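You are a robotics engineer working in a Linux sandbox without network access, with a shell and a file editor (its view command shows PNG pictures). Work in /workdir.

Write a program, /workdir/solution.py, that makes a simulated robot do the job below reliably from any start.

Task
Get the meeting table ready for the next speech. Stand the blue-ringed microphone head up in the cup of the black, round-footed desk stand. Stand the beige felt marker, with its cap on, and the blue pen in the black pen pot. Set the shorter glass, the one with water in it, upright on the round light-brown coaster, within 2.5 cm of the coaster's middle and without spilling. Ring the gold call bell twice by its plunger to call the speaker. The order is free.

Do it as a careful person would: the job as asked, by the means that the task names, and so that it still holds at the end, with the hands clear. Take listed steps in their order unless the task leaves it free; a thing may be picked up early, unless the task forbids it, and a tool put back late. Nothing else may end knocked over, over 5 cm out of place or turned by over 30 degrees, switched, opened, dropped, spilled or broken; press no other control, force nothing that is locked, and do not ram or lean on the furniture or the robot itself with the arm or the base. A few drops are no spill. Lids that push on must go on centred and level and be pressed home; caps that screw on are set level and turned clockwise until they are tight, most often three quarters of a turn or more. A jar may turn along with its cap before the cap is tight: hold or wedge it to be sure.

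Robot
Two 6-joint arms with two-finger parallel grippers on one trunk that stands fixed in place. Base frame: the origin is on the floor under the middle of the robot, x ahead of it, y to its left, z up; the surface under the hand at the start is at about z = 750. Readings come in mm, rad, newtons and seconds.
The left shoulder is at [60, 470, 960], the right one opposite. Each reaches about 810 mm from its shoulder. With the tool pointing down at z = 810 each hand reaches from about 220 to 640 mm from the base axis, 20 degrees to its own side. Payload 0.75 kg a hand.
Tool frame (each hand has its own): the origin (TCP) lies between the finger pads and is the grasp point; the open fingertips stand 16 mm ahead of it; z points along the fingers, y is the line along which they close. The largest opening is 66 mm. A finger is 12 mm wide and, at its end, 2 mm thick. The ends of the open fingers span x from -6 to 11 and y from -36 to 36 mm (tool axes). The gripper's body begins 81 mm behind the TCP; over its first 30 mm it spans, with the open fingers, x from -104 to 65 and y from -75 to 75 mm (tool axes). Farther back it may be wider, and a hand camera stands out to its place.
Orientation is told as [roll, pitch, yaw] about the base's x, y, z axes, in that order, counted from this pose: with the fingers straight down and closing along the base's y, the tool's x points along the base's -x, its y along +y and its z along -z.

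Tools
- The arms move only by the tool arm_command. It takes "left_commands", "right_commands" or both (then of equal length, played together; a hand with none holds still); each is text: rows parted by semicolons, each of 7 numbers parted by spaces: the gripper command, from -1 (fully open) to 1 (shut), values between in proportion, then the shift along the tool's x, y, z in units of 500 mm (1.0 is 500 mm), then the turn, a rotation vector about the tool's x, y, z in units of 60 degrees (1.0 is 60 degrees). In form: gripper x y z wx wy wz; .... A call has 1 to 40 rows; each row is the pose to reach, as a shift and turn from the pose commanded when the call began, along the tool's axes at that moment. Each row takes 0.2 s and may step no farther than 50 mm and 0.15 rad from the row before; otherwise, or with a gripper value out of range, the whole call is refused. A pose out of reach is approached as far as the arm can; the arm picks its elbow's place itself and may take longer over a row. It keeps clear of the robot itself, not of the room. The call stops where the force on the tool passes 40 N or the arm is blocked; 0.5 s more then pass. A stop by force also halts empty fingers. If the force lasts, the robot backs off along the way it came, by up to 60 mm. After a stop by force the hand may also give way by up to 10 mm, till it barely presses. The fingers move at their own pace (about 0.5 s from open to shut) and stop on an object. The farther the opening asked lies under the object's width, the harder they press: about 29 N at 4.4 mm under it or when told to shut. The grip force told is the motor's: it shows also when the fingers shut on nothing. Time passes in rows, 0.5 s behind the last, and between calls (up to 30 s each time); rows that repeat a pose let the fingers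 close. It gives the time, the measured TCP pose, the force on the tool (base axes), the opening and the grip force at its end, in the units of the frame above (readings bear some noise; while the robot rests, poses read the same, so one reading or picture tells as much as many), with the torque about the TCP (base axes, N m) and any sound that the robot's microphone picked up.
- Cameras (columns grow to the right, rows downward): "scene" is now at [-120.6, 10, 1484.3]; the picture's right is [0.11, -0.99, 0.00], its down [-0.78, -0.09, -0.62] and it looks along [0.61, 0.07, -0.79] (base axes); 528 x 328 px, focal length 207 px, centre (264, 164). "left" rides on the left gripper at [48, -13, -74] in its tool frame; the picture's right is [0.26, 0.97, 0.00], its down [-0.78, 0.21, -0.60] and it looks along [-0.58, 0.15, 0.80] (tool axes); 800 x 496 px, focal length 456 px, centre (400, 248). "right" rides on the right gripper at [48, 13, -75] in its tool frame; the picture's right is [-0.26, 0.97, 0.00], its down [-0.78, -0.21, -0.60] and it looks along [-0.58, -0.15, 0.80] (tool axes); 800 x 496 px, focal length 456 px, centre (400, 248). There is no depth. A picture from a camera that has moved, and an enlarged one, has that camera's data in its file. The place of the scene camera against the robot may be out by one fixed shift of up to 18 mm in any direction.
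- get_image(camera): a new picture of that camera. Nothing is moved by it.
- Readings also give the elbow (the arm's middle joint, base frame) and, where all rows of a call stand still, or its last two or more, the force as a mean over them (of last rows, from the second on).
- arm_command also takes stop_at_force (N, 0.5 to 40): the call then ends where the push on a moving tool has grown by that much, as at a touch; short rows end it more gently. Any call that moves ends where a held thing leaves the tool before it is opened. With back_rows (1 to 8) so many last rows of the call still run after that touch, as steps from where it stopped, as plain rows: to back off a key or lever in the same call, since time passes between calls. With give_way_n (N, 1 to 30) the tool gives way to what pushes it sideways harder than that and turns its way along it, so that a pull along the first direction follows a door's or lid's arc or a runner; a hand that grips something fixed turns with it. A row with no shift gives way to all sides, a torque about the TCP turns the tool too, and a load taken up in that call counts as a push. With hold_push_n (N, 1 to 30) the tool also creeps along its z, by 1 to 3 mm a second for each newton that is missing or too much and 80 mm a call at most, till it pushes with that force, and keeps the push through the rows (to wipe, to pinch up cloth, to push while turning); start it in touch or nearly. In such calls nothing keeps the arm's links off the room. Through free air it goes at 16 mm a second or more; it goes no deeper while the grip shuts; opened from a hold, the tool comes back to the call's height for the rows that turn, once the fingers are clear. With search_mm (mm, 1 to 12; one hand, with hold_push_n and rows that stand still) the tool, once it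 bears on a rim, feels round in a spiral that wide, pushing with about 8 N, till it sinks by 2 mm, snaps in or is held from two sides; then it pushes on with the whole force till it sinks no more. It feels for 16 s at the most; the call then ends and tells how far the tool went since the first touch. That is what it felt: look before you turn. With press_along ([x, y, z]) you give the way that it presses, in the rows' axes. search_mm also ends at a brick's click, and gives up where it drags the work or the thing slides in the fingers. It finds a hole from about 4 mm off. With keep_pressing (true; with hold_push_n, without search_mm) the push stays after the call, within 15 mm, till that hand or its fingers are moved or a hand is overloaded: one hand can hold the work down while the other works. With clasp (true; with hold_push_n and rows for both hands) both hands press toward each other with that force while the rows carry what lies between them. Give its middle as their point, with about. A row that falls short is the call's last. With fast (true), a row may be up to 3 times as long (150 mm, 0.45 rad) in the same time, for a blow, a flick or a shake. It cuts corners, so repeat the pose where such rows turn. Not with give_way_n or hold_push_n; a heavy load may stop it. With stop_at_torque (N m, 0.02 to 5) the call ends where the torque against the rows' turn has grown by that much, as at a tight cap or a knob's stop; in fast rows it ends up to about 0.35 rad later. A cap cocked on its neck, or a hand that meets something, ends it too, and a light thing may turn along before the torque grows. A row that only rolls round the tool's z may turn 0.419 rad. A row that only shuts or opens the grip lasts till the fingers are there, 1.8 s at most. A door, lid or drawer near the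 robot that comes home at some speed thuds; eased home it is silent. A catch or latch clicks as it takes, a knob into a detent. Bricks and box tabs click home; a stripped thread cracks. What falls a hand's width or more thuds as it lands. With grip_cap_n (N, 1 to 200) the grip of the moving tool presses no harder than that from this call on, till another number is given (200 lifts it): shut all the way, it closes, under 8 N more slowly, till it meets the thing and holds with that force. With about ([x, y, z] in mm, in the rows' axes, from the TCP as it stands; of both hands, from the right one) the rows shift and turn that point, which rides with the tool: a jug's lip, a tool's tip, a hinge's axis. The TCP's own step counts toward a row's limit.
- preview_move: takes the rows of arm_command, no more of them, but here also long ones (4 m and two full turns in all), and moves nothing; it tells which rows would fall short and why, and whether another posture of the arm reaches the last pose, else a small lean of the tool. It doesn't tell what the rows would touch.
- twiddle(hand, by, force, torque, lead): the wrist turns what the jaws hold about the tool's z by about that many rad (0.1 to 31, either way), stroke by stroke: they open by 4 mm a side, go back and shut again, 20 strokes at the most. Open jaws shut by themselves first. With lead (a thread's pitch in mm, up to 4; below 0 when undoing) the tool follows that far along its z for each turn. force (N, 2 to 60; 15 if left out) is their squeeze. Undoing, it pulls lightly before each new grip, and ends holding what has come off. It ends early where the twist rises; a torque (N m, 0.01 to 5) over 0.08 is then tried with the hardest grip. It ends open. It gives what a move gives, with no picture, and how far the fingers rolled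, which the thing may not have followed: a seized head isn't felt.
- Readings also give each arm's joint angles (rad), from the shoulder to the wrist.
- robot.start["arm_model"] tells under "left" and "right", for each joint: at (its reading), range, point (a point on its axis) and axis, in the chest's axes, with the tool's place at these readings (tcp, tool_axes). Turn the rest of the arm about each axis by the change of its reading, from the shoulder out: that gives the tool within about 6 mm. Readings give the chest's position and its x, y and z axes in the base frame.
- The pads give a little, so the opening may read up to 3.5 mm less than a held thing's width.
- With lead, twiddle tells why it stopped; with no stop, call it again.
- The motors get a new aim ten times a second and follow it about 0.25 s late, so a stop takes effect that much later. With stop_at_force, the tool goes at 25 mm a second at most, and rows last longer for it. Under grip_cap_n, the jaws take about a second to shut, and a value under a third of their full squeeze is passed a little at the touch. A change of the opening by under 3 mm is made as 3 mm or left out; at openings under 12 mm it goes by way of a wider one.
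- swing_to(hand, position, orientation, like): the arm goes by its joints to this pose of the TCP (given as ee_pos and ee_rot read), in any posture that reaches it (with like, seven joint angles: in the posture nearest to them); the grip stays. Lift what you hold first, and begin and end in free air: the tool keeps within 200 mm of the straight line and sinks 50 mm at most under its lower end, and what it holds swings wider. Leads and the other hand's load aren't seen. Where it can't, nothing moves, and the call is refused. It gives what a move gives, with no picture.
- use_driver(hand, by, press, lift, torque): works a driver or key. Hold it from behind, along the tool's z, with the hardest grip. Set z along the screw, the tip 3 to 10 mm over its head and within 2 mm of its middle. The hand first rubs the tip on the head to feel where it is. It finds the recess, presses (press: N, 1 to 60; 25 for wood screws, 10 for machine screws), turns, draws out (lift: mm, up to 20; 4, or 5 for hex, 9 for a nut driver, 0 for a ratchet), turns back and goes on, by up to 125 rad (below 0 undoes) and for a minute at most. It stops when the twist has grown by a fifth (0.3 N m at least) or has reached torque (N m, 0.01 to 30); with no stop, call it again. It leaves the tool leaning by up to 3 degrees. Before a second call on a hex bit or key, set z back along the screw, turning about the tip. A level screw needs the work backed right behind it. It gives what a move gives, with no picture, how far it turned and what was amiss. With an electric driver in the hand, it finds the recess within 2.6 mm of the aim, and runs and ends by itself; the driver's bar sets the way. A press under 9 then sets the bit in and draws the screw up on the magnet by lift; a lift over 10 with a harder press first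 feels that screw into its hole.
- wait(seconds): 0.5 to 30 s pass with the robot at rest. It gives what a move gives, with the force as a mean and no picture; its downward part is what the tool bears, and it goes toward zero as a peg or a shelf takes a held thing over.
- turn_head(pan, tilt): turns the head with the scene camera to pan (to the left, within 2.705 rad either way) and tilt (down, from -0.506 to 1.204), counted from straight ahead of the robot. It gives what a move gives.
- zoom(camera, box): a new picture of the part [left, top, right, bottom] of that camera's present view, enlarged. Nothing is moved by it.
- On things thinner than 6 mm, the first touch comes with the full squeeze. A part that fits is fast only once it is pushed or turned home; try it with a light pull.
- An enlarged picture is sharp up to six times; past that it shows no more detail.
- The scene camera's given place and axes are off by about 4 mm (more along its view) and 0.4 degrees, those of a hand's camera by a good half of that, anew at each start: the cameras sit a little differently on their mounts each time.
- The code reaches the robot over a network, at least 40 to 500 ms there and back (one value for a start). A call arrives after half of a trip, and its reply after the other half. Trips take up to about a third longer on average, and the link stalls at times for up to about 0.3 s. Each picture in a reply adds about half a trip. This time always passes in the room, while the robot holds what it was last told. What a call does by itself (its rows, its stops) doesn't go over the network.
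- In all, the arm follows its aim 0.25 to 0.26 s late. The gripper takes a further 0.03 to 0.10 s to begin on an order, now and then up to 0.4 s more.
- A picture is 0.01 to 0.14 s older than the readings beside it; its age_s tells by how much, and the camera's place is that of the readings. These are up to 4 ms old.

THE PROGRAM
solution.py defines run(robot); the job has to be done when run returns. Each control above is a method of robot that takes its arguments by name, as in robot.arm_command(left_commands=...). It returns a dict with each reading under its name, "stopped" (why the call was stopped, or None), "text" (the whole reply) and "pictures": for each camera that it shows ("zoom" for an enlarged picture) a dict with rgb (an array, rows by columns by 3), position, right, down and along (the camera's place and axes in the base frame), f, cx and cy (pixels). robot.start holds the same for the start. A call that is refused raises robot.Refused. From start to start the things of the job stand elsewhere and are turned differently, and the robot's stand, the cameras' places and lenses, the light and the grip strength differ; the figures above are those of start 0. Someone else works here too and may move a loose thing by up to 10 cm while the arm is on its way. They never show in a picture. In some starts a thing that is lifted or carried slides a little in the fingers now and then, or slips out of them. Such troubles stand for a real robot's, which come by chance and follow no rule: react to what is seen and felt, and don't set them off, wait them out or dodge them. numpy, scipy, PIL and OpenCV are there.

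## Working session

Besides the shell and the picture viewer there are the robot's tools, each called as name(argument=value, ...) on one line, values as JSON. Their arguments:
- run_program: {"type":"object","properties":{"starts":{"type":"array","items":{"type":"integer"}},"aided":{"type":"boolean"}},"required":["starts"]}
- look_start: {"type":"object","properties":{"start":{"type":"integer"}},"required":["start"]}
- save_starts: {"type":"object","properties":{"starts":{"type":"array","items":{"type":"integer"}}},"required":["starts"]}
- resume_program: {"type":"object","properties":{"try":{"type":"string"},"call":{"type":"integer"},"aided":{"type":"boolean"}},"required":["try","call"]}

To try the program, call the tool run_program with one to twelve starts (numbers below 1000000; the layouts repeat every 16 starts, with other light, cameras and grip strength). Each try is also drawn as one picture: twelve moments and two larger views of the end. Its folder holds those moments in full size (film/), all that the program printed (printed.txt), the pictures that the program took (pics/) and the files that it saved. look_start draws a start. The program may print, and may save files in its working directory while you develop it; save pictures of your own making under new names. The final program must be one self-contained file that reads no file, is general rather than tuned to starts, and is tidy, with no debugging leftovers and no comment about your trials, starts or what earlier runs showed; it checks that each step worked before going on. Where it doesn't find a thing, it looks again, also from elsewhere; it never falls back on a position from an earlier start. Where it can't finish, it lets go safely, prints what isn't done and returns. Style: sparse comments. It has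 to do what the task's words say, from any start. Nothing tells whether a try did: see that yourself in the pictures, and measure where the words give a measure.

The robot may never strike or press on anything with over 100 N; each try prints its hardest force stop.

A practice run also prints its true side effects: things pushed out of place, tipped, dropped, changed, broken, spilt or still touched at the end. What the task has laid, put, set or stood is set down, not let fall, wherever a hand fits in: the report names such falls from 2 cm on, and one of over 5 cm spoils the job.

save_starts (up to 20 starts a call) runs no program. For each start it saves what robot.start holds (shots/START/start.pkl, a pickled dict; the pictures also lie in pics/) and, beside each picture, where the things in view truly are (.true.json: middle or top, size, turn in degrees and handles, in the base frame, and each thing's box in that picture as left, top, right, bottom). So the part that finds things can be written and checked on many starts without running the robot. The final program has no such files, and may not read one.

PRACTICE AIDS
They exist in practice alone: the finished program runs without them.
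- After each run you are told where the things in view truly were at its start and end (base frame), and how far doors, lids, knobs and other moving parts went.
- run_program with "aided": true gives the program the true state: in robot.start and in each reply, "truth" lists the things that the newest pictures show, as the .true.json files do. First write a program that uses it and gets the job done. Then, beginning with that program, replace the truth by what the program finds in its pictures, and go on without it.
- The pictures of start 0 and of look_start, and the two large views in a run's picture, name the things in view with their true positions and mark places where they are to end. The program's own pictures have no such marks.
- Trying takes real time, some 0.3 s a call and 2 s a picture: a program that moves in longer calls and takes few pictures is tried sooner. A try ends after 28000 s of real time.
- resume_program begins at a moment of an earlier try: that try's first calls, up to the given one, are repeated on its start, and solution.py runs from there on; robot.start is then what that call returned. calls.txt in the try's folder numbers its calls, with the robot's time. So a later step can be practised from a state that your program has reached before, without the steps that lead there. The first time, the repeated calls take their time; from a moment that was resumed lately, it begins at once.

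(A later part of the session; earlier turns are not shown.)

```bash
cd /workdir && cat dev/p8*.py
```

```text
# ----------------------------------------------------------------- the job

# Postures as x, y, z, azimuth, tilt, roll: out of the scene camera's way, and for calibrating.
PARK = {"left": (280, 400, 1080, 0, 0, 0), "right": (330, -470, 1080, 0, 0, 0)}
TOUR = {
    "left": [(490, -110, 980, -40, 50, 120), (320, 120, 1000, -10, 60, -130), (510, 180, 1000, 5, 5, 105),
             (420, -90, 970, -70, 60, -120), (470, 190, 950, -80, 60, 135), (350, 90, 940, -35, -15, -55)],
    "right": [(370, -310, 950, 75, 40, 85), (520, 10, 950, 55, 55, 130), (610, -160, 980, 80, 55, -120),
              (320, -160, 980, 35, -15, 35), (330, -160, 980, 15, 60, -135), (360, -310, 990, 5, 55, 120)],
}
SEARCH_AREA = np.array([260.0, -420.0]), np.array([770.0, 290.0])
STEPS = [BELL, PEN, MARKER, GLASS, MIC]
FOUND, FAINT, EXPECTED = 0.27, 0.15, 0.1
ATTEMPTS = 8


def posture(arm, x, y, z, *angles):
    return arm.told.solve(Pose(np.array([x, y, z], float), tool_axes(*np.array(angles) * DEG)), 1)


def box(spot, half):
    return spot + grid(*[(-h, h) for h in half])


class Job:
    def __init__(self, robot):
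        self.robot = robot
        self.arms = [Arm(robot, hand) for hand in SIDE]
        self.cameras = None
        self.things = {}
        self.first_scores = {}
        self.taken, self.placed = set(), set()
        self.missed = []
        self.rings = 0
        self.way_out = {arm: [] for arm in self.arms}
        self.origin = self.bend = self.narrowest = None

    def other(self, arm):
        return self.arms[arm is self.arms[0]]

    def around(self, but=None):
        return [thing for shape, thing in self.things.items() if shape is not but]

    def done(self, shape):
        if shape is BELL:
            return self.rings >= 2
        thing, home = self.things.get(shape), self.things.get(HOME[shape])
        return bool(thing and home and is_home(thing, home))

    # Moving about

    def passable(self, arm, stops):
        path = np.vstack([np.linspace(a, b, 20) for a, b in zip(stops, stops[1:])])
        points, radii = body(arm, path, arm.width, arm.held)
        other = self.other(arm)
        gaps = np.array([(points[..., 2] - radii).min(-1) - TRAVEL_HEIGHT, room(points, radii, self.around()) - 15,
                         apart(points, radii, *body(other, other.q, other.width, other.held)) - 30, inside(points)])
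        return (np.all(gaps > np.minimum(gaps[:, [0, -1]].min(1, keepdims=True), 0) - 2)
                and np.all((path > JOINT_LOW - 0.1) & (path < JOINT_HIGH + 0.1)))

    def way(self, arm, q, detours=0):
        """The stops of a clear swing to these joint angles, leaning the shoulder back where needed."""
        middle, ways = (arm.q + q) / 2, [[q]]
        for up in np.outer(np.arange(8, 49, 8) * DEG, [0, -1, 0, 0, 0, 0]):
            ways += [[middle + up, q], [arm.q + up, q + up, q]]
        shifts = np.random.default_rng(0).normal(size=(detours, 6))
        ways += [[middle + shift * [0.4, 0.35, 0.4, 0.7, 0.5, 1], q] for shift in sorted(shifts, key=norm)]
        return next((stops for stops in ways if self.passable(arm, [arm.q] + stops)), None)

    def travel(self, arm, q):
        stops = self.way(arm, q, detours=400)
        if not stops:
            raise Setback(f"the {arm.hand} arm has no clear way")
        for stop in stops:
            if np.abs(stop - arm.q).max() > 0.02:
                arm.swing(stop)

    def withdraw(self, arm):
        """Leaves by the way the hand came."""
        while self.way_out[arm]:
            with contextlib.suppress(Setback):
                arm.glide(self.way_out[arm].pop(), 15)

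    def park(self):
        for arm in self.arms:
            self.withdraw(arm)
        for arm in self.arms * 2:
            if not arm.held:
                with contextlib.suppress(Setback):
                    self.travel(arm, posture(arm, *PARK[arm.hand]))

    def watch(self, arm, spots, busy=(), shown=()):
        """Brings a free hand's camera to where it sees some spots from another side than the scene camera does."""
        other, middle, choices = self.other(arm), spots.mean(0), []
        points, radii = body(other, np.array([other.q, *busy]), OPEN, other.held)
        taken = points.reshape(-1, 3), np.tile(radii, len(points))
        blocking = body(other, other.q, other.width)
        screens = [thing for thing in self.around() if thing.shape not in shown]
        for distance, bend in itertools.product((220, 280, 340, 400), (1, -1)):
            poses, sights = watch_poses(middle, distance)
            q = arm.true.solve(poses, bend)
            alike = unit(sights[:, :2]) @ unit((middle - self.cameras.head.p)[:2])
            cost = (strain(arm, q) + (bend < 0) + distance / 100 + 3 * alike**2 + 8 * (sights[:, 2] + 0.55) ** 2
                    - 4 * self.cameras.shows(arm, poses, spots))
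            choices += [(cost[i], q[i], poses[i]) for i in np.flatnonzero(np.isfinite(cost) & (sights[:, 2] < -0.25))]
        if arm.opening < OPEN:
            arm.grip(OPEN)
        for _, q, pose in sorted(choices, key=lambda choice: choice[0])[:1500]:
            points, radii = body(arm, q, OPEN)
            rays = sight_lines(pose.point(CAMERA), spots[:2])
            if ((points[:, 2] - radii).min() > TRAVEL_HEIGHT and inside(points) > 0 and room(rays, 0, screens) > 8
                    and room(points, radii, self.around()) > 25 and apart(rays, 0, *blocking) > 14
                    and apart(points, radii, *taken) > 40 and self.way(arm, q)):
                self.travel(arm, q)
                arm.rest()
                return True
        return False

    # Looking

    def look(self, spot, arms, half=(90, 130, 50)):
        views = [self.cameras.hand(arm) for arm in arms]
        return views + [self.cameras.scene(box(spot, half))]

    def calibrate(self):
        """Shows each hand's camera the table from several postures, and from more till enough of them matched."""
        for arm in self.arms:
            for shift in (0, 40, -40):
                for x, y, *rest in TOUR[arm.hand]:
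                    if not shift or self.cameras.calibrated(arm) < 5:
                        with contextlib.suppress(Setback):
                            self.travel(arm, posture(arm, x, y + shift, *rest))
                            arm.rest()
                            self.cameras.hand(arm)
            self.park()
        note("calibrated", [self.cameras.calibrated(a) for a in self.arms], self.cameras.errors)  #D

    def convincing(self, thing):
        """Whether a find at a new place looks as the thing did at first, and is not one of the others."""
        middles, sizes = thing.balls()
        others = [other for other in self.around(but=thing.shape)
                  if other.score > thing.score and {other.shape, thing.shape} != {GLASS, COASTER}]
        return (thing.score > max(FOUND, 0.6 * self.first_scores.get(thing.shape, 0))
                and room(middles, 0, others) > 0)

    def locate(self, shape, views, area=SEARCH_AREA):
        old, home = self.things.get(shape), self.things.get(HOME.get(shape))
        inside = at_home(shape, home, views) if home and shape in self.taken else None
        if home and home.shape is POT and self.done(shape) and old.score:
            # Once seen in the pot, a pen may be hidden there: it counts as inside till it shows elsewhere.
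            found = search(shape, without(old, without(inside, views)), *area)
            note("locate", shape.name, "in pot", found and round(found.score, 2), inside.base, round(inside.score, 2), old.base, round(old.rated(views).score, 2))  #D
            if found and self.convincing(found):
                self.things[shape] = found
            elif inside.score > max(FAINT, old.rated(views).score + EXPECTED / 2):
                self.things[shape] = inside
            return
        found = search(shape, views, *area)
        guesses = [(found, 0)] if found and self.convincing(found) else []
        if old and not (home and is_home(old, home)):
            guesses.append((track(old, views), EXPECTED))
        if inside:
            guesses.append((inside, EXPECTED * (1.5 if shape in self.placed else 0.5)))
        note("locate", shape.name, found and round(found.score, 2), [(t.base, round(t.score, 2)) for t, _ in guesses if t])  #D
        guesses = [(thing.score + bonus, thing) for thing, bonus in guesses if thing.score > FAINT]
        score, thing = max(guesses, key=lambda guess: guess[0], default=(0, None))
        if score > FOUND:
            self.things[shape] = thing
            self.first_scores.setdefault(shape, thing.score)
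        elif old and old.rated(views).seen > 0.5:
            del self.things[shape]

    def survey(self):
        self.park()
        views = [self.cameras.scene()]
        carried = [arm.held.shape for arm in self.arms if arm.held]
        for shape in SHAPES:
            if shape not in carried:
                self.locate(shape, views)
        keep("survey", views, self.around())  #D

    def look_around(self, shape):
        """Looks for a thing with the hands' cameras, over one part of the table after the other."""
        for spot in grid([420, 590], [-90, 120, -300, -510]):
            for arm in sorted(self.arms, key=lambda arm: arm.side * spot[1]):
                if not arm.held and self.watch(arm, box([*spot, TABLE + 20], (60, 60, 20)), shown=SHAPES):
                    self.locate(shape, [self.cameras.hand(arm)], (spot - 180, spot + 180))
                    self.park()
                    break
            if shape in self.things:
                return
        raise Setback(f"the {shape.name} was not found")

    def confirm(self, shape, views):
        """Makes sure that a thing, and what is in plain view beside it, is still where it was."""
        old = self.things[shape]
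        middle = old.at(shape.length / 2)[:2]
        level = TABLE + COASTER.length * (shape is GLASS and old.base[2] > TABLE + 3)
        near, far = track(old, views, level), search(shape, views, middle - 120, middle + 120)
        note("confirm", shape.name, near.base - old.base, round(near.score, 2), round(near.seen, 2), far and (far.base - old.base, round(far.score, 2)))  #D
        keep("confirm " + shape.name, views, [near])  #D
        moved = far and far.gap(near) > 10 and far.score > near.score + EXPECTED and self.convincing(far)
        if moved or near.seen > 0.25 and near.score < FAINT:
            self.things[shape] = far if moved else old
            raise Setback(f"the {shape.name} is not where it was")
        if near.seen > 0.25:
            self.things[shape] = near
        for thing in self.around(but=shape):
            now = thing.rated(views[-1:])
            if now.seen > 0.85 and now.score < 0.3 * thing.score:
                raise Setback(f"the {thing.shape.name} is not where it was")

    def check_grip(self, arm):
        shape = arm.held.shape
        if not 0.45 < arm.width / (2 * shape.radius(-arm.held.base @ arm.held.axis)) < 1.35:
            arm.held = None
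            arm.grip(OPENING[shape])
            raise Setback(f"the {shape.name} is not in the {arm.hand} hand")

    def glass_slide(self, arm):
        """How far the glass has newly slid down: it widens upward, so the opening tells."""
        self.check_grip(arm)
        self.narrowest = min(self.narrowest, arm.width)
        slide = (arm.width - self.narrowest) / (2 * GLASS.slope(60))
        if slide < 7:
            return 0
        note("glass slid", slide)  #D
        arm.held.base, self.narrowest = arm.held.at(-slide), arm.width
        return slide

    def sight_held(self, arm, views):
        self.check_grip(arm)
        thing, before = in_fingers(arm, views), arm.held.moved(arm.pose)
        before = before.rated(views)
        note("held", thing.shape.name, "moved", thing.base - before.base, np.degrees(angle(thing.axis, before.axis)), "scores", round(thing.score, 2), round(before.score, 2), round(thing.seen, 2))  #D
        keep("held " + thing.shape.name, views, [thing])  #D
        if thing.seen > 0.4 and thing.score > max(0.2, before.score):
            arm.held = thing.moved(arm.pose.inverse())

    # Planning

    def onward(self, arm, held, start, bend, things):
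        """The route by which a held thing is brought to its place."""
        home, shape = self.things[HOME[held.shape]], held.shape
        mouth = home.at(home.shape.length)
        if shape is GLASS:
            (stages, costs), bends, rays = carries(held, start, mouth), (bend,), None
        else:
            (stages, costs), bends = insertions(held, home), (1, -1)
            rays = sight_lines(self.cameras.head.p, [mouth, mouth + UP * 40])
        found = routes(arm, stages, OPENING[shape], things, costs, held, rays=rays, bends=bends)
        return found[0] if found else None

    def plan(self, shape, things):
        """The route to a thing that is best together with the way on from there, or None."""
        thing, best = self.things[shape], None
        stages, costs = approaches(thing)
        for pose in self.missed:
            costs = costs + 2 * (norm(stages[-1].p - pose.p) < 15) * (np.einsum("nij,ij->n", stages[-1].R, pose.R) > 2.9)
        found = [route for arm in self.arms
                 for route in routes(arm, stages, OPENING[shape], things, costs, target=thing, keep=10)]
        for route in sorted(found, key=lambda route: route.cost):
            if best and route.cost + 0.5 > best.cost:
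                break
            if shape is not BELL:
                grip = route.poses[-1]
                onward = self.onward(route.arm, thing.moved(grip.inverse()), grip, np.sign(route.q[0, 4]), things)
                route.cost += onward.cost if onward else np.inf
            if route.cost < (best.cost if best else np.inf):
                best = route
        return best

    def choose(self, steps):
        """The next step: pen, marker, glass, unless one of them is much easier to take once the glass has moved."""
        if steps[0] is BELL or GLASS not in steps or not {POT, GLASS, COASTER} <= set(self.things):
            return steps[0]
        placed = Thing(GLASS, self.things[COASTER].at(COASTER.length), UP)
        gain = -1.5
        for shape in (PEN, MARKER):
            if shape in steps and shape in self.things:
                things = self.around(but=shape)
                now = self.plan(shape, things)
                later = now and self.plan(shape, [placed if thing.shape is GLASS else thing for thing in things])
                note("urgency", shape.name, now and round(now.cost, 1), later and round(later.cost, 1))  #D
                if now and (not later or later.cost > now.cost + gain):
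                    return shape
                gain = 1.0
        return GLASS

    # Handling

    def approach(self, shape, route):
        """Brings the hand close to a thing, looking on the way; gives the pose that is left to reach."""
        arm = route.arm
        arm.grip(OPENING[shape])
        self.travel(arm, route.q[0])
        arm.rest()
        for stage in (1, 2):
            self.confirm(shape, self.look(self.things[shape].at(shape.length / 2), [arm]))
            poses = [batch[route.index] for batch in approaches(self.things[shape])[0]]
            self.way_out[arm] = poses[:stage]
            arm.reach(poses[1], within=2.5 if stage == 1 else 1.2)
        return poses[2]

    def ring(self, route):
        arm = route.arm
        touch = self.approach(BELL, route)
        while self.rings < 2:
            arm.reach(touch + UP * 8, within=1.8)
            before = self.rings
            arm.heard.clear()
            try:
                for depth in (10, 13, 16):
                    arm.glide(touch + UP * -depth, 6, free=False)
                    sunk = touch.p[2] - arm.pose.p[2]
                    note("press", depth, arm.pose.p - touch.p, arm.heard)  #D
                    if (arm.heard and sunk > 5.5) or sunk > 11:
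                        break
                arm.glide(touch + UP * 10)
            finally:
                self.rings += sum(sound.count("click") for sound in arm.heard)
            if self.rings == before:
                raise Setback("the bell did not ring")

    def pick(self, shape, route):
        arm = route.arm
        grip = self.approach(shape, route)
        self.missed.append(grip)
        arm.glide(grip.toward(arm.pose, 0.25), 8)
        arm.reach(grip, within=1.8, step=5)
        if norm(arm.pose.p - grip.p) > 7:
            raise Setback(f"the fingers were held up before the {shape.name}")
        if shape is PEN:
            # So thin a thing is only gripped below its middle if the fingertips touch the table.
            arm.grip(2 * PEN.widest + 6)
            grip = rod_grasps(self.things[PEN], arm.opening, clearance=-2.0)[0][route.index]
            arm.glide(grip, 5, free=False)
        note("at grip", arm.pose.p - grip.p)  #D
        before = arm.pose  #D
        self.narrowest = arm.grip(0)
        note("gripped", arm.width, arm.pose.p - before.p)  #D
        self.origin, self.bend = (self.things.pop(shape), arm.pose), np.sign(arm.q[4])
        arm.held = centred(self.origin[0].moved(arm.pose.inverse()))
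        self.check_grip(arm)
        self.missed.pop()
        self.taken.add(shape)
        self.placed.discard(shape)
        self.way_out[arm] = [aloft(arm.pose, OPEN)]
        arm.glide(arm.pose + UP * 32, 6)
        self.check_grip(arm)
        if shape is not GLASS:
            arm.glide(aloft(arm.pose, OPEN, arm.held), 12)
        elif self.glass_slide(arm):
            self.put_back(arm)
            raise Setback("the glass slid in the fingers")
        self.way_out[arm] = []

    def carry(self, arm, stops):
        """Takes the glass along in short moves, and lifts it again wherever it has slid."""
        raised = 0
        for stop in stops:
            start = arm.pose + UP * -raised
            for share in np.linspace(0, 1, int(norm(stop.p - start.p) / 30 + 0.9) + 1)[1:]:
                arm.glide(start.toward(stop, share) + UP * raised)
                slide = self.glass_slide(arm)
                if slide:
                    raised += slide
                    arm.glide(arm.pose + UP * slide, 6)

    def lower(self, arm, goal, heights):
        """Steps down toward a pose; gives the height over it at which the hand was held up, or None."""
        for height in heights:
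            before, target = arm.pose.p[2], goal + UP * height
            arm.glide(target, 6, free=False)
            asked, went = before - target.p[2], before - arm.pose.p[2]
            note("lower", round(height, 1), arm.pose.p - target.p, round(arm.width, 1))  #D
            if asked - went > 3.5 and went < 0.3 * asked or asked - went > 9:
                return arm.pose.p[2] - goal.p[2]
        return None

    def let_go(self, arm):
        shape, pose = arm.held.shape, arm.pose
        self.things[shape] = Thing(shape, pose.point(arm.held.base), pose.R @ arm.held.axis)
        arm.held = None
        self.way_out[arm] = [aloft(pose.back(60), OPEN), pose.back(60)]
        with contextlib.suppress(Setback):
            arm.rest()
        arm.grip(OPEN if shape in (GLASS, MIC) else arm.width + 16)
        arm.glide(pose.back(20), 5)
        self.withdraw(arm)

    def route_for(self, arm):
        route = self.onward(arm, arm.held, arm.pose, np.sign(arm.q[4]), self.around())
        if not route:
            raise Setback(f"there is no way to set the {arm.held.shape.name} in its place")
        note("route", route.index, round(route.cost, 2), np.degrees(route.q[-1]).round(), route.poses[2].p, route.poses[2].R[:, 2])  #D
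        return route

    def set_down(self, arm, seated):
        if arm.pose.p[2] > seated.p[2] + 14:
            arm.reach(seated + UP * 14, within=2.5, point=arm.held.base, step=6)
        self.lower(arm, seated, np.arange(min(7, arm.pose.p[2] - seated.p[2]), -20, -3))

    def insert(self, arm, seated):
        """Lowers the held thing into the pot or cup; where it meets the rim, it is tried a little to each side."""
        home, foot = HOME[arm.held.shape], low_end(arm.held)[0]
        depth, slack = home.length - home.hollow[0], 1.3 if home is STAND else 3.0
        for shift in [np.zeros(3), *3 * slack * heading(np.array([0, 180, 60, 240, 120, 300]) * DEG)]:
            if shift.any():
                arm.glide(arm.pose + UP * 8)
            arm.reach(seated + (shift + UP * (depth + 5)), within=slack, point=foot)
            if self.lower(arm, seated + shift, [depth - 4, depth - 11]) is None:
                break
            self.check_grip(arm)
        else:
            raise Setback(f"the {arm.held.shape.name} did not go in")
        stall = self.lower(arm, seated + shift / 2, [depth - 25, 30, 8, *np.arange(2, -19, -4)])
        if stall is not None and stall > 20:
            raise Setback(f"the {arm.held.shape.name} stuck on its way down")

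    def place(self, arm):
        shape, helper = arm.held.shape, self.other(arm)
        home = HOME[shape]
        route = self.route_for(arm)
        if shape is GLASS:
            self.carry(arm, route.poses[:2])
        else:
            self.travel(arm, route.q[0])
            self.way_out[arm] = route.poses[:2]
            arm.glide(route.poses[1])
        mouth = self.things[home].at(home.length)
        spots = mouth + np.outer([0, 40, 20, 70, 100, -20 * (shape is not GLASS)], UP)
        eyes = [helper if self.watch(helper, spots, route.q, [home, PEN, MARKER]) else arm]

        def sight():
            views = self.look(mouth + UP * 50, eyes, (60, 60, 130))
            self.glass_slide(arm) if shape is GLASS else self.sight_held(arm, views)
            self.confirm(home, without(arm.held.moved(arm.pose), views))
            seated = seat(arm.held, arm.pose, self.things[home], route.index)
            if norm((seated.p - arm.pose.p)[:2]) > 25:
                raise Setback(f"the {shape.name} has turned in the fingers")
            return seated

        seated = sight()
        if shape is MIC:
            arm.reach(seated + UP * (home.length - home.hollow[0] + 10), within=2.5)
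            seated = sight()
        if shape is GLASS:
            self.set_down(arm, seated)
        else:
            self.insert(arm, seated)
            views = self.look(mouth + UP * 50, eyes, (60, 60, 130))
            self.confirm(home, without(arm.held.moved(arm.pose), views))
        self.check_grip(arm)
        self.placed.add(shape)
        self.let_go(arm)
        views = self.look(mouth + UP * 50, eyes, (60, 60, 130))
        for placed in STEPS:
            if placed in self.placed and HOME[placed] is home:
                self.locate(placed, views, (mouth[:2] - 200, mouth[:2] + 200))
        keep("placed", views, [self.things[shape]] if shape in self.things else [])  #D

    def put_back(self, arm):
        """Sets the held thing down where it was taken from."""
        (thing, pose), held = self.origin, arm.held
        R = turn_onto(pose.R @ held.axis, thing.axis) @ pose.R
        goal = Pose(thing.base - R @ held.base, R)
        if thing.shape is GLASS:
            self.carry(arm, [goal + UP * max(arm.pose.p[2] - goal.p[2], 0)])
            self.set_down(arm, upright(held, goal, thing.base))
        else:
            self.withdraw(arm)
            self.travel(arm, arm.true.solve(aloft(goal, OPEN, held), self.bend))
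            self.lower(arm, goal, [60, 30, 12, 6, 2, -2, -6])
        self.let_go(arm)

    def give_up(self, arm):
        """Puts the held thing back or, failing that, lowers it till something bears it."""
        with contextlib.suppress(Setback):
            self.put_back(arm)
        if arm.held:
            with contextlib.suppress(Setback):
                self.lower(arm, arm.pose, -np.arange(8, 300, 8))
            self.let_go(arm)

    def attempt(self, shape, holder):
        for needed in {HOME.get(shape, shape)} | (set() if holder else {shape}):
            if needed not in self.things:
                self.look_around(needed)
        if holder:
            return self.place(holder)
        if self.done(shape):
            return
        route = self.plan(shape, self.around(but=shape))
        if not route:
            raise Setback(f"the {shape.name} cannot be reached")
        note("plan", shape.name, route.arm.hand, round(route.cost, 2), np.degrees(route.q[-1]).round(), route.poses[-1].R[:, 2])  #D
        if shape is BELL:
            return self.ring(route)
        self.pick(shape, route)
        self.place(route.arm)

    def holder(self):
        """The arm that still holds something, if any."""
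        for arm in self.arms:
            if arm.held:
                with contextlib.suppress(Setback):
                    arm.rest()
                    self.check_grip(arm)
        return next((arm for arm in self.arms if arm.held), None)

    def work(self):
        self.park()
        self.cameras = Cameras(self.robot, self.arms)
        self.cameras.scene()
        self.calibrate()
        tries, stuck = dict.fromkeys(STEPS, 0), 0
        while True:
            holder = self.holder()
            self.survey()
            steps = [shape for shape in STEPS if not self.done(shape) and tries[shape] < ATTEMPTS]
            if not (steps or holder):
                return
            fewest = min((tries[step] // 2 for step in steps), default=0)
            shape = holder.held.shape if holder else self.choose([s for s in steps if tries[s] // 2 == fewest])
            tries[shape] += not holder
            stuck = stuck + 1 if holder else 0
            try:
                if stuck > 2:
                    self.give_up(holder)
                else:
                    self.attempt(shape, holder)
            except Setback as setback:
                print(f"{shape.name}: {setback}")
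                note("SETBACK", setback)  #D

    def finish(self):
        holder = self.holder()
        if holder:
            with contextlib.suppress(Setback):
                self.give_up(holder)
        self.park()
        left = [shape.name for shape in STEPS if not self.done(shape)]
        print("Not done: " + ", ".join(left) if left else "The table is ready.")


def run(robot):
    begin(robot)  #D
    job = Job(robot)
    try:
        job.work()
    except Exception as error:
        print(f"Stopped early: {error!r}")
        import traceback; note(traceback.format_exc())  #D
    job.finish()
    end()  #D
```

run_program(starts=[18,20,24,27,17,19,21,22,23,25])

```text
start 18: the program ran to its end; ended at 694 s after 362 calls; force stops 0; side effects: none; picture: runs/017_start18/film.png
truly, at the start (base frame, mm): blue-ringed microphone middle [349.0, -246.0, 770.0], turned 91.0 degrees; cup of the desk stand top [550.0, -230.0, 770.0], turned 0.0 degrees; felt marker middle [511.0, 193.0, 758.0], turned -79.0 degrees; pen pot top [440.0, 78.0, 754.0], turned -97.0 degrees; pen middle [555.0, -66.0, 755.0], turned -89.0 degrees; water glass middle [351.0, -24.0, 810.0], turned 23.0 degrees; coaster middle [321.0, 105.0, 753.0], turned -178.0 degrees; bell plunger middle [650.0, -100.0, 809.0], slid to -0.0 (shut 0.0, open 6.0); pen pot middle [440.0, 78.0, 799.0], turned -97.0 degrees; blue microphone switch middle [347.0, -257.0, 789.0], slid to -0.0 (shut 0.0, open 10.0); mobile phone middle [355.0, 208.0, 755.0], turned 3.0 degrees; phone stopwatch key middle [416.0, 211.0, 761.0], slid to -0.0 (shut 0.0, open 1.0); marker cap middle [454.0, 183.0, 760.0], turned -79.0 degrees; blue microphone's battery cap middle [240.0, -260.0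, 764.0], turned 91.0 degrees; microphone desk stand middle [550.0, -230.0, 797.0], turned 0.0 degrees; call bell middle [650.0, -100.0, 773.0], turned 0.0 degrees
truly, at the end (base frame, mm): blue-ringed microphone middle [552.0, -230.0, 898.0], turned 127.0 degrees; cup of the desk stand top [550.0, -230.0, 770.0], turned 0.0 degrees; pen pot top [440.0, 78.0, 754.0], turned -97.0 degrees; pen middle [459.0, 89.0, 820.0], turned 4.0 degrees; water glass middle [320.0, 103.0, 816.0], turned 52.0 degrees; coaster middle [321.0, 105.0, 753.0], turned -178.0 degrees; mobile phone middle [355.0, 208.0, 755.0], turned 3.0 degrees; marker cap middle [436.0, 47.0, 874.0], turned 84.0 degrees; agenda middle [420.0, -750.0, 750.0], its own corners [[322.0, -833.0, 751.0], [531.0, -815.0, 750.0], [518.0, -667.0, 750.0], [309.0, -685.0, 750.0]], 100% lying open
truly, parts that move: bell plunger slides from 0 (shut) to 6 (open) mm: -0 at the start, -0 to 4.7 on the way, -0 at the end; blue microphone switch slides from 0 (shut) to 10 (open) mm: -0 at the start, -0 to -0 on the way, -0 at the end; phone stopwatch key slides from 0 (shut) to 1 (open) mm: -0 at the start, -0 to -0 on the way, -0 at the end
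marker: there is no way to set the marker in its place
marker: there is no way to set the marker in its place
marker: there is no way to set the marker in its place
The table is ready.

start 20: the program ran to its end; ended at 650 s after 340 calls; force stops 0; side effects: none; picture: runs/017_start20/film.png
truly, at the start (base frame, mm): blue-ringed microphone middle [349.0, -246.0, 770.0], turned 91.0 degrees; cup of the desk stand top [550.0, -230.0, 770.0], turned 0.0 degrees; felt marker middle [511.0, 193.0, 758.0], turned -79.0 degrees; pen pot top [530.0, 70.0, 754.0], turned 0.0 degrees; pen middle [516.0, -90.0, 755.0], turned -138.0 degrees; water glass middle [391.0, -94.0, 810.0], turned 42.0 degrees; coaster middle [420.0, 66.0, 753.0], turned -3.0 degrees; bell plunger middle [650.0, -100.0, 809.0], slid to -0.0 (shut 0.0, open 6.0); blue microphone switch middle [347.0, -257.0, 789.0], slid to -0.0 (shut 0.0, open 10.0); mobile phone middle [355.0, 208.0, 755.0], turned 3.0 degrees; phone stopwatch key middle [416.0, 211.0, 761.0], slid to -0.0 (shut 0.0, open 1.0); marker cap middle [454.0, 183.0, 760.0], turned -79.0 degrees; pen pot middle [530.0, 70.0, 799.0], turned 0.0 degrees; blue microphone's battery cap middle [240.0, -260.0, 764.0], turned 91.0 degrees; microphone desk stand middle [550.0, -230.0, 797.0], turned 0.0 degrees; call bell middle [650.0, -100.0, 773.0], turned 0.0 degrees
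truly, at the end (base frame, mm): blue-ringed microphone middle [552.0, -230.0, 898.0], turned 126.0 degrees; cup of the desk stand top [550.0, -230.0, 770.0], turned 0.0 degrees; pen middle [554.0, 56.0, 824.0], turned -36.0 degrees; water glass middle [419.0, 67.0, 816.0], turned 62.0 degrees; coaster middle [420.0, 66.0, 753.0], turned -3.0 degrees; mobile phone middle [355.0, 208.0, 755.0], turned 3.0 degrees; marker cap middle [512.0, 100.0, 873.0], turned 105.0 degrees; agenda middle [420.0, -750.0, 750.0], its own corners [[322.0, -833.0, 751.0], [531.0, -815.0, 750.0], [518.0, -667.0, 750.0], [309.0, -685.0, 750.0]], 100% lying open
truly, parts that move: bell plunger slides from 0 (shut) to 6 (open) mm: -0 at the start, -0 to 6 on the way, -0 at the end; blue microphone switch slides from 0 (shut) to 10 (open) mm: -0 at the start, -0 to -0 on the way, -0 at the end; phone stopwatch key slides from 0 (shut) to 1 (open) mm: -0 at the start, -0 to -0 on the way, -0 at the end
The table is ready.

start 24: the program ran to its end; ended at 524 s after 330 calls; force stops 0; side effects: none; picture: runs/017_start24/film.png
truly, at the start (base frame, mm): blue-ringed microphone middle [349.0, -246.0, 770.0], turned 91.0 degrees; cup of the desk stand top [550.0, -230.0, 770.0], turned 0.0 degrees; felt marker middle [511.0, 193.0, 758.0], turned -79.0 degrees; pen middle [520.0, -122.0, 755.0], turned -171.0 degrees; water glass middle [334.0, -125.0, 810.0], turned -92.0 degrees; coaster middle [361.0, 54.0, 753.0], turned -58.0 degrees; bell plunger middle [650.0, -100.0, 809.0], slid to -0.0 (shut 0.0, open 6.0); blue microphone switch middle [347.0, -257.0, 789.0], slid to -0.0 (shut 0.0, open 10.0); mobile phone middle [355.0, 208.0, 755.0],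 turned 3.0 degrees; phone stopwatch key middle [416.0, 211.0, 761.0], slid to -0.0 (shut 0.0, open 1.0); marker cap middle [454.0, 183.0, 760.0], turned -79.0 degrees; blue microphone's battery cap middle [240.0, -260.0, 764.0], turned 91.0 degrees; pen pot middle [530.0, 70.0, 799.0], turned 0.0 degrees; microphone desk stand middle [550.0, -230.0, 797.0], turned 0.0 degrees
truly, at the end (base frame, mm): blue-ringed microphone middle [551.0, -230.0, 898.0], turned 128.0 degrees; cup of the desk stand top [550.0, -230.0, 770.0], turned 0.0 degrees; pen middle [557.0, 69.0, 823.0], turned -8.0 degrees; water glass middle [362.0, 55.0, 816.0], turned -92.0 degrees; coaster middle [361.0, 54.0, 753.0], turned -58.0 degrees; bell plunger middle [650.0, -100.0, 809.0], slid to -0.0 (shut 0.0, open 6.0); mobile phone middle [355.0, 208.0, 755.0], turned 3.0 degrees; marker cap middle [514.0, 101.0, 872.0], turned 109.0 degrees; agenda middle [420.0, -750.0, 750.0], its own corners [[322.0, -833.0, 751.0], [531.0, -815.0, 750.0], [518.0, -667.0, 750.0], [309.0, -685.0, 750.0]], 100% lying open
truly, parts that move: bell plunger slides from 0 (shut) to 6 (open) mm: -0 at the start, -0 to 4.8 on the way, -0 at the end; blue microphone switch slides from 0 (shut) to 10 (open) mm: -0 at the start, -0 to -0 on the way, -0 at the end; phone stopwatch key slides from 0 (shut) to 1 (open) mm: -0 at the start, -0 to -0 on the way, -0 at the end
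The table is ready.

start 27: the program ran to its end; ended at 691 s after 372 calls; force stops 0; side effects: none; picture: runs/017_start27/film.png
truly, at the start (base frame, mm): blue-ringed microphone middle [349.0, -296.0, 770.0], turned 91.0 degrees; cup of the desk stand top [550.0, -280.0, 770.0], turned 0.0 degrees; felt marker middle [511.0, 143.0, 758.0], turned -79.0 degrees; pen pot top [530.0, 20.0, 754.0], turned 0.0 degrees; pen middle [564.0, -134.0, 755.0], turned -102.0 degrees; water glass middle [311.0, -84.0, 810.0], turned -16.0 degrees; coaster middle [344.0, 35.0, 753.0], turned 158.0 degrees; bell plunger middle [650.0, -150.0, 809.0], slid to -0.0 (shut 0.0, open 6.0); blue microphone switch middle [347.0, -307.0, 789.0], slid to -0.0 (shut 0.0, open 10.0); mobile phone middle [355.0, 158.0, 755.0], turned 3.0 degrees; blue microphone's battery cap middle [240.0, -310.0, 764.0], turned 91.0 degrees; phone stopwatch key middle [416.0, 161.0, 761.0], slid to -0.0 (shut 0.0, open 1.0); marker cap middle [454.0, 133.0, 760.0], turned -79.0 degrees; microphone desk stand middle [550.0, -280.0, 797.0], turned 0.0 degrees; pen pot middle [530.0, 20.0, 799.0], turned 0.0 degrees; call bell middle [650.0, -150.0, 773.0], turned 0.0 degrees
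truly, at the end (base frame, mm): blue-ringed microphone middle [550.0, -280.0, 898.0], turned 120.0 degrees; cup of the desk stand top [550.0, -280.0, 770.0], turned 0.0 degrees; felt marker middle [531.0, 40.0, 816.0], turned 79.0 degrees; pen pot top [530.0, 20.0, 754.0], turned 0.0 degrees; pen middle [558.0, 18.0, 824.0], turned -5.0 degrees; water glass middle [346.0, 34.0, 816.0], turned -19.0 degrees; coaster middle [344.0, 35.0, 753.0], turned 158.0 degrees; bell plunger middle [650.0, -150.0, 809.0], slid to -0.0 (shut 0.0, open 6.0); mobile phone middle [355.0, 158.0, 755.0], turned 3.0 degrees; microphone desk stand middle [550.0, -280.0, 798.0], turned 0.0 degrees
truly, parts that move: bell plunger slides from 0 (shut) to 6 (open) mm: -0 at the start, -0 to 6 on the way, -0 at the end; blue microphone switch slides from 0 (shut) to 10 (open) mm: -0 at the start, -0 to -0 on the way, -0 at the end; phone stopwatch key slides from 0 (shut) to 1 (open) mm: -0 at the start, -0 to -0 on the way, -0 at the end; speech length dial turns from 0 (shut) to 180 (open) degrees: 0 at the start, 0 to 0 on the way, 0 at the end
water glass: the glass slid in the fingers
The table is ready.

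start 17: the program ran to its end; ended at 535 s after 332 calls; force stops 0; side effects: none; picture: runs/017_start17/film.png
truly, at the start (base frame, mm): blue-ringed microphone middle [349.0, -246.0, 770.0], turned 91.0 degrees; cup of the desk stand top [550.0, -230.0, 770.0], turned 0.0 degrees; felt marker middle [511.0, 193.0, 758.0], turned -79.0 degrees; pen pot top [530.0, 70.0, 754.0], turned 0.0 degrees; pen middle [528.0, -53.0, 755.0], turned 122.0 degrees; water glass middle [355.0, -117.0, 810.0], turned -134.0 degrees; coaster middle [338.0, 5.0, 753.0], turned 81.0 degrees; bell plunger middle [650.0, -100.0, 809.0], slid to -0.0 (shut 0.0, open 6.0); blue microphone switch middle [347.0, -257.0, 789.0], slid to -0.0 (shut 0.0, open 10.0); blue microphone's battery cap middle [240.0, -260.0, 764.0], turned 91.0 degrees; mobile phone middle [355.0, 208.0, 755.0], turned 3.0 degrees; phone stopwatch key middle [416.0, 211.0, 761.0], slid to -0.0 (shut 0.0, open 1.0); microphone desk stand middle [550.0, -230.0, 797.0], turned 0.0 degrees; marker cap middle [454.0, 183.0, 760.0], turned -79.0 degrees; pen pot middle [530.0, 70.0, 799.0], turned 0.0 degrees; call bell middle [650.0, -100.0, 773.0], turned 0.0 degrees
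truly, at the end (base frame, mm): blue-ringed microphone middle [551.0, -230.0, 898.0], turned 117.0 degrees; cup of the desk stand top [550.0, -230.0, 770.0], turned 0.0 degrees; felt marker middle [549.0, 58.0, 817.0], turned 86.0 degrees; pen pot top [530.0, 70.0, 754.0], turned 0.0 degrees; pen middle [541.0, 94.0, 824.0], turned -118.0 degrees; water glass middle [338.0, 6.0, 816.0], turned -134.0 degrees; coaster middle [338.0, 5.0, 753.0], turned 81.0 degrees; mobile phone middle [355.0, 208.0, 755.0], turned 3.0 degrees; agenda middle [420.0, -750.0, 750.0], its own corners [[322.0, -833.0, 751.0], [531.0, -815.0, 750.0], [518.0, -667.0, 750.0], [309.0, -685.0, 750.0]], 100% lying open
truly, parts that move: bell plunger slides from 0 (shut) to 6 (open) mm: -0 at the start, -0 to 6 on the way, -0 at the end; blue microphone switch slides from 0 (shut) to 10 (open) mm: -0 at the start, -0 to -0 on the way, -0 at the end; phone stopwatch key slides from 0 (shut) to 1 (open) mm: -0 at the start, -0 to -0 on the way, -0 at the end
The table is ready.

start 19: the program ran to its end; ended at 565 s after 382 calls; force stops 0; side effects: none; picture: runs/017_start19/film.png
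truly, at the start (base frame, mm): blue-ringed microphone middle [349.0, -296.0, 770.0], turned 91.0 degrees; cup of the desk stand top [550.0, -280.0, 770.0], turned 0.0 degrees; felt marker middle [511.0, 143.0, 758.0], turned -79.0 degrees; pen pot top [530.0, 20.0, 754.0], turned 0.0 degrees; pen middle [546.0, -143.0, 755.0], turned 128.0 degrees; water glass middle [332.0, -81.0, 810.0], turned 88.0 degrees; coaster middle [391.0, 33.0, 753.0], turned -113.0 degrees; bell plunger middle [650.0, -150.0, 809.0], slid to -0.0 (shut 0.0, open 6.0); mobile phone middle [355.0, 158.0, 755.0], turned 3.0 degrees; phone stopwatch key middle [416.0, 161.0, 761.0], slid to -0.0 (shut 0.0, open 1.0); marker cap middle [454.0, 133.0, 760.0], turned -79.0 degrees; blue microphone switch middle [347.0, -307.0, 789.0], slid to -0.0 (shut 0.0, open 10.0); pen pot middle [530.0, 20.0, 799.0], turned 0.0 degrees; blue microphone's battery cap middle [240.0, -310.0, 764.0], turned 91.0 degrees; microphone desk stand middle [550.0, -280.0, 797.0], turned 0.0 degrees; call bell middle [650.0, -150.0, 773.0], turned 0.0 degrees
truly, at the end (base frame, mm): blue-ringed microphone middle [551.0, -280.0, 898.0], turned 117.0 degrees; cup of the desk stand top [550.0, -280.0, 770.0], turned 0.0 degrees; felt marker middle [521.0, 38.0, 816.0], turned 101.0 degrees; pen pot top [530.0, 20.0, 754.0], turned 0.0 degrees; pen middle [554.0, 34.0, 824.0], turned 29.0 degrees; water glass middle [397.0, 44.0, 816.0], turned 147.0 degrees; coaster middle [391.0, 33.0, 753.0], turned -113.0 degrees; bell plunger middle [651.0, -150.0, 809.0], slid to -0.0 (shut 0.0, open 6.0); mobile phone middle [355.0, 158.0, 755.0], turned 3.0 degrees; microphone desk stand middle [550.0, -280.0, 798.0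], turned 0.0 degrees
truly, parts that move: bell plunger slides from 0 (shut) to 6 (open) mm: -0 at the start, -0 to 6 on the way, -0 at the end; phone stopwatch key slides from 0 (shut) to 1 (open) mm: -0 at the start, -0 to -0 on the way, -0 at the end; blue microphone switch slides from 0 (shut) to 10 (open) mm: -0 at the start, -0 to -0 on the way, -0 at the end; speech length dial turns from 0 (shut) to 180 (open) degrees: 0 at the start, 0 to 0 on the way, 0 at the end
The table is ready.

start 21: the program ran to its end; ended at 550 s after 334 calls; force stops 0; side effects: none; picture: runs/017_start21/film.png
truly, at the start (base frame, mm): blue-ringed microphone middle [349.0, -246.0, 770.0], turned 91.0 degrees; cup of the desk stand top [550.0, -230.0, 770.0], turned 0.0 degrees; felt marker middle [511.0, 193.0, 758.0], turned -79.0 degrees; pen pot top [530.0, 70.0, 754.0], turned 0.0 degrees; pen middle [555.0, -65.0, 755.0], turned 82.0 degrees; water glass middle [343.0, -127.0, 810.0], turned 104.0 degrees; coaster middle [419.0, 34.0, 753.0], turned 90.0 degrees; bell plunger middle [650.0, -100.0, 809.0], slid to -0.0 (shut 0.0, open 6.0); mobile phone middle [355.0, 208.0, 755.0], turned 3.0 degrees; phone stopwatch key middle [416.0, 211.0, 761.0], slid to -0.0 (shut 0.0, open 1.0); marker cap middle [454.0, 183.0, 760.0], turned -79.0 degrees; pen pot middle [530.0, 70.0, 799.0], turned 0.0 degrees; blue microphone's battery cap middle [240.0, -260.0, 764.0], turned 91.0 degrees; microphone desk stand middle [550.0, -230.0, 797.0], turned 0.0 degrees; call bell middle [650.0, -100.0, 773.0], turned 0.0 degrees; wooden gavel middle [646.0, 130.0, 786.0], turned 0.0 degrees
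truly, at the end (base frame, mm): blue-ringed microphone middle [550.0, -230.0, 898.0], turned 127.0 degrees; cup of the desk stand top [550.0, -230.0, 770.0], turned 0.0 degrees; felt marker middle [543.0, 50.0, 817.0], turned 99.0 degrees; pen middle [529.0, 98.0, 823.0], turned -84.0 degrees; water glass middle [420.0, 36.0, 816.0], turned 104.0 degrees; coaster middle [419.0, 34.0, 753.0], turned 90.0 degrees; bell plunger middle [652.0, -99.0, 809.0], slid to -0.0 (shut 0.0, open 6.0); blue microphone switch middle [563.0, -247.0, 896.0], slid to -0.0 (shut 0.0, open 10.0); mobile phone middle [355.0, 208.0, 755.0], turned 3.0 degrees; agenda middle [420.0, -750.0, 750.0], its own corners [[322.0, -833.0, 751.0], [531.0, -815.0, 750.0], [518.0, -667.0, 750.0], [309.0, -685.0, 750.0]], 100% lying open
truly, parts that move: bell plunger slides from 0 (shut) to 6 (open) mm: -0 at the start, -0 to 5.8 on the way, -0 at the end; phone stopwatch key slides from 0 (shut) to 1 (open) mm: -0 at the start, -0 to -0 on the way, -0 at the end; blue microphone switch slides from 0 (shut) to 10 (open) mm: -0 at the start, -0 to -0 on the way, -0 at the end
The table is ready.

start 22: the program ran to its end; ended at 482 s after 333 calls; force stops 0; side effects: none; picture: runs/017_start22/film.png
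truly, at the start (base frame, mm): blue-ringed microphone middle [399.0, -296.0, 770.0], turned 91.0 degrees; cup of the desk stand top [600.0, -280.0, 770.0], turned 0.0 degrees; felt marker middle [561.0, 143.0, 758.0], turned -79.0 degrees; pen pot top [580.0, 20.0, 754.0], turned 0.0 degrees; pen middle [595.0, -70.0, 755.0], turned -180.0 degrees; water glass middle [355.0, -100.0, 810.0], turned -2.0 degrees; coaster middle [439.0, 20.0, 753.0], turned -105.0 degrees; bell plunger middle [700.0, -150.0, 809.0], slid to -0.0 (shut 0.0, open 6.0); mobile phone middle [405.0, 158.0, 755.0], turned 3.0 degrees; phone stopwatch key middle [466.0, 161.0, 761.0], slid to -0.0 (shut 0.0, open 1.0); blue microphone switch middle [397.0, -307.0, 789.0], slid to -0.0 (shut 0.0, open 10.0); marker cap middle [504.0, 133.0, 760.0], turned -79.0 degrees; blue microphone's battery cap middle [290.0, -310.0, 764.0], turned 91.0 degrees; pen pot middle [580.0, 20.0, 799.0], turned 0.0 degrees; microphone desk stand middle [600.0, -280.0, 797.0], turned 0.0 degrees
truly, at the end (base frame, mm): blue-ringed microphone middle [602.0, -279.0, 898.0], turned 107.0 degrees; cup of the desk stand top [600.0, -280.0, 770.0], turned 0.0 degrees; felt marker middle [581.0, 41.0, 816.0], turned 86.0 degrees; pen middle [568.0, -2.0, 823.0], turned -116.0 degrees; water glass middle [441.0, 17.0, 816.0], turned -2.0 degrees; coaster middle [439.0, 20.0, 753.0], turned -105.0 degrees; bell plunger middle [700.0, -150.0, 809.0], slid to -0.0 (shut 0.0, open 6.0); mobile phone middle [405.0, 158.0, 755.0], turned 3.0 degrees
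truly, parts that move: bell plunger slides from 0 (shut) to 6 (open) mm: -0 at the start, -0 to 6 on the way, -0 at the end; phone stopwatch key slides from 0 (shut) to 1 (open) mm: -0 at the start, -0 to -0 on the way, -0 at the end; blue microphone switch slides from 0 (shut) to 10 (open) mm: -0 at the start, -0 to -0 on the way, -0 at the end
The table is ready.

start 23: the program ran to its end; ended at 613 s after 342 calls; force stops 0; side effects: none; picture: runs/017_start23/film.png
truly, at the start (base frame, mm): blue-ringed microphone middle [349.0, -296.0, 770.0], turned 91.0 degrees; cup of the desk stand top [550.0, -280.0, 770.0], turned 0.0 degrees; felt marker middle [511.0, 143.0, 758.0], turned -79.0 degrees; pen pot top [530.0, 20.0, 754.0], turned 0.0 degrees; pen middle [501.0, -143.0, 755.0], turned -10.0 degrees; water glass middle [340.0, -173.0, 810.0], turned 51.0 degrees; coaster middle [386.0, -18.0, 753.0], turned 170.0 degrees; bell plunger middle [650.0, -150.0, 809.0], slid to -0.0 (shut 0.0, open 6.0); mobile phone middle [355.0, 158.0, 755.0], turned 3.0 degrees; phone stopwatch key middle [416.0, 161.0, 761.0], slid to -0.0 (shut 0.0, open 1.0); marker cap middle [454.0, 133.0, 760.0], turned -79.0 degrees; pen pot middle [530.0, 20.0, 799.0], turned 0.0 degrees; blue microphone switch middle [347.0, -307.0, 789.0], slid to -0.0 (shut 0.0, open 10.0); blue microphone's battery cap middle [240.0, -310.0, 764.0], turned 91.0 degrees; microphone desk stand middle [550.0, -280.0, 797.0], turned 0.0 degrees; wooden gavel middle [646.0, 80.0, 786.0], turned 0.0 degrees
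truly, at the end (base frame, mm): blue-ringed microphone middle [551.0, -280.0, 898.0], turned 127.0 degrees; cup of the desk stand top [550.0, -280.0, 770.0], turned 0.0 degrees; felt marker middle [532.0, 41.0, 816.0], turned 76.0 degrees; pen pot top [531.0, 20.0, 754.0], turned 0.0 degrees; pen middle [533.0, -5.0, 823.0], turned 84.0 degrees; water glass middle [386.0, -16.0, 816.0], turned 51.0 degrees; coaster middle [386.0, -18.0, 753.0], turned 170.0 degrees; bell plunger middle [650.0, -150.0, 809.0], slid to -0.0 (shut 0.0, open 6.0); mobile phone middle [355.0, 158.0, 755.0], turned 3.0 degrees; microphone desk stand middle [550.0, -280.0, 798.0], turned 0.0 degrees
truly, parts that move: bell plunger slides from 0 (shut) to 6 (open) mm: -0 at the start, -0 to 6 on the way, -0 at the end; phone stopwatch key slides from 0 (shut) to 1 (open) mm: -0 at the start, -0 to -0 on the way, -0 at the end; blue microphone switch slides from 0 (shut) to 10 (open) mm: -0 at the start, -0 to -0 on the way, -0 at the end; speech length dial turns from 0 (shut) to 180 (open) degrees: 0 at the start, 0 to 0 on the way, 0 at the end
pen: the pen is not where it was
The table is ready.

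start 25: the program ran to its end; ended at 613 s after 341 calls; force stops 0; side effects: none; picture: runs/017_start25/film.png
truly, at the start (base frame, mm): blue-ringed microphone middle [349.0, -246.0, 770.0], turned 91.0 degrees; cup of the desk stand top [550.0, -230.0, 770.0], turned 0.0 degrees; felt marker middle [511.0, 193.0, 758.0], turned -79.0 degrees; pen pot top [530.0, 70.0, 754.0], turned 0.0 degrees; pen middle [459.0, -88.0, 755.0], turned -17.0 degrees; water glass middle [313.0, -85.0, 810.0], turned -47.0 degrees; coaster middle [330.0, 52.0, 753.0], turned 144.0 degrees; bell plunger middle [650.0, -100.0, 809.0], slid to -0.0 (shut 0.0, open 6.0); blue microphone switch middle [347.0, -257.0, 789.0], slid to -0.0 (shut 0.0, open 10.0); blue microphone's battery cap middle [240.0, -260.0, 764.0], turned 91.0 degrees; pen pot middle [530.0, 70.0, 799.0], turned 0.0 degrees; mobile phone middle [355.0, 208.0, 755.0], turned 3.0 degrees; marker cap middle [454.0, 183.0, 760.0], turned -79.0 degrees; microphone desk stand middle [550.0, -230.0, 797.0], turned 0.0 degrees; phone stopwatch key middle [416.0, 211.0, 761.0], slid to -0.0 (shut 0.0, open 1.0); call bell middle [650.0, -100.0, 773.0], turned 0.0 degrees
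truly, at the end (base frame, mm): blue-ringed microphone middle [550.0, -230.0, 898.0], turned 130.0 degrees; cup of the desk stand top [550.0, -230.0, 770.0], turned 0.0 degrees; felt marker middle [520.0, 89.0, 816.0], turned 104.0 degrees; pen pot top [530.0, 71.0, 754.0], turned 0.0 degrees; pen middle [531.0, 46.0, 823.0], turned 97.0 degrees; water glass middle [331.0, 51.0, 816.0], turned -47.0 degrees; coaster middle [330.0, 52.0, 753.0], turned 144.0 degrees; mobile phone middle [355.0, 208.0, 755.0], turned 3.0 degrees; marker cap middle [512.0, 101.0, 872.0], turned 104.0 degrees; agenda middle [420.0, -750.0, 750.0], its own corners [[322.0, -833.0, 751.0], [531.0, -815.0, 750.0], [518.0, -667.0, 750.0], [309.0, -685.0, 750.0]], 100% lying open
truly, parts that move: bell plunger slides from 0 (shut) to 6 (open) mm: -0 at the start, -0 to 6 on the way, -0 at the end; blue microphone switch slides from 0 (shut) to 10 (open) mm: -0 at the start, -0 to -0 on the way, -0 at the end; phone stopwatch key slides from 0 (shut) to 1 (open) mm: -0 at the start, -0 to -0 on the way, -0 at the end
The table is ready.
```

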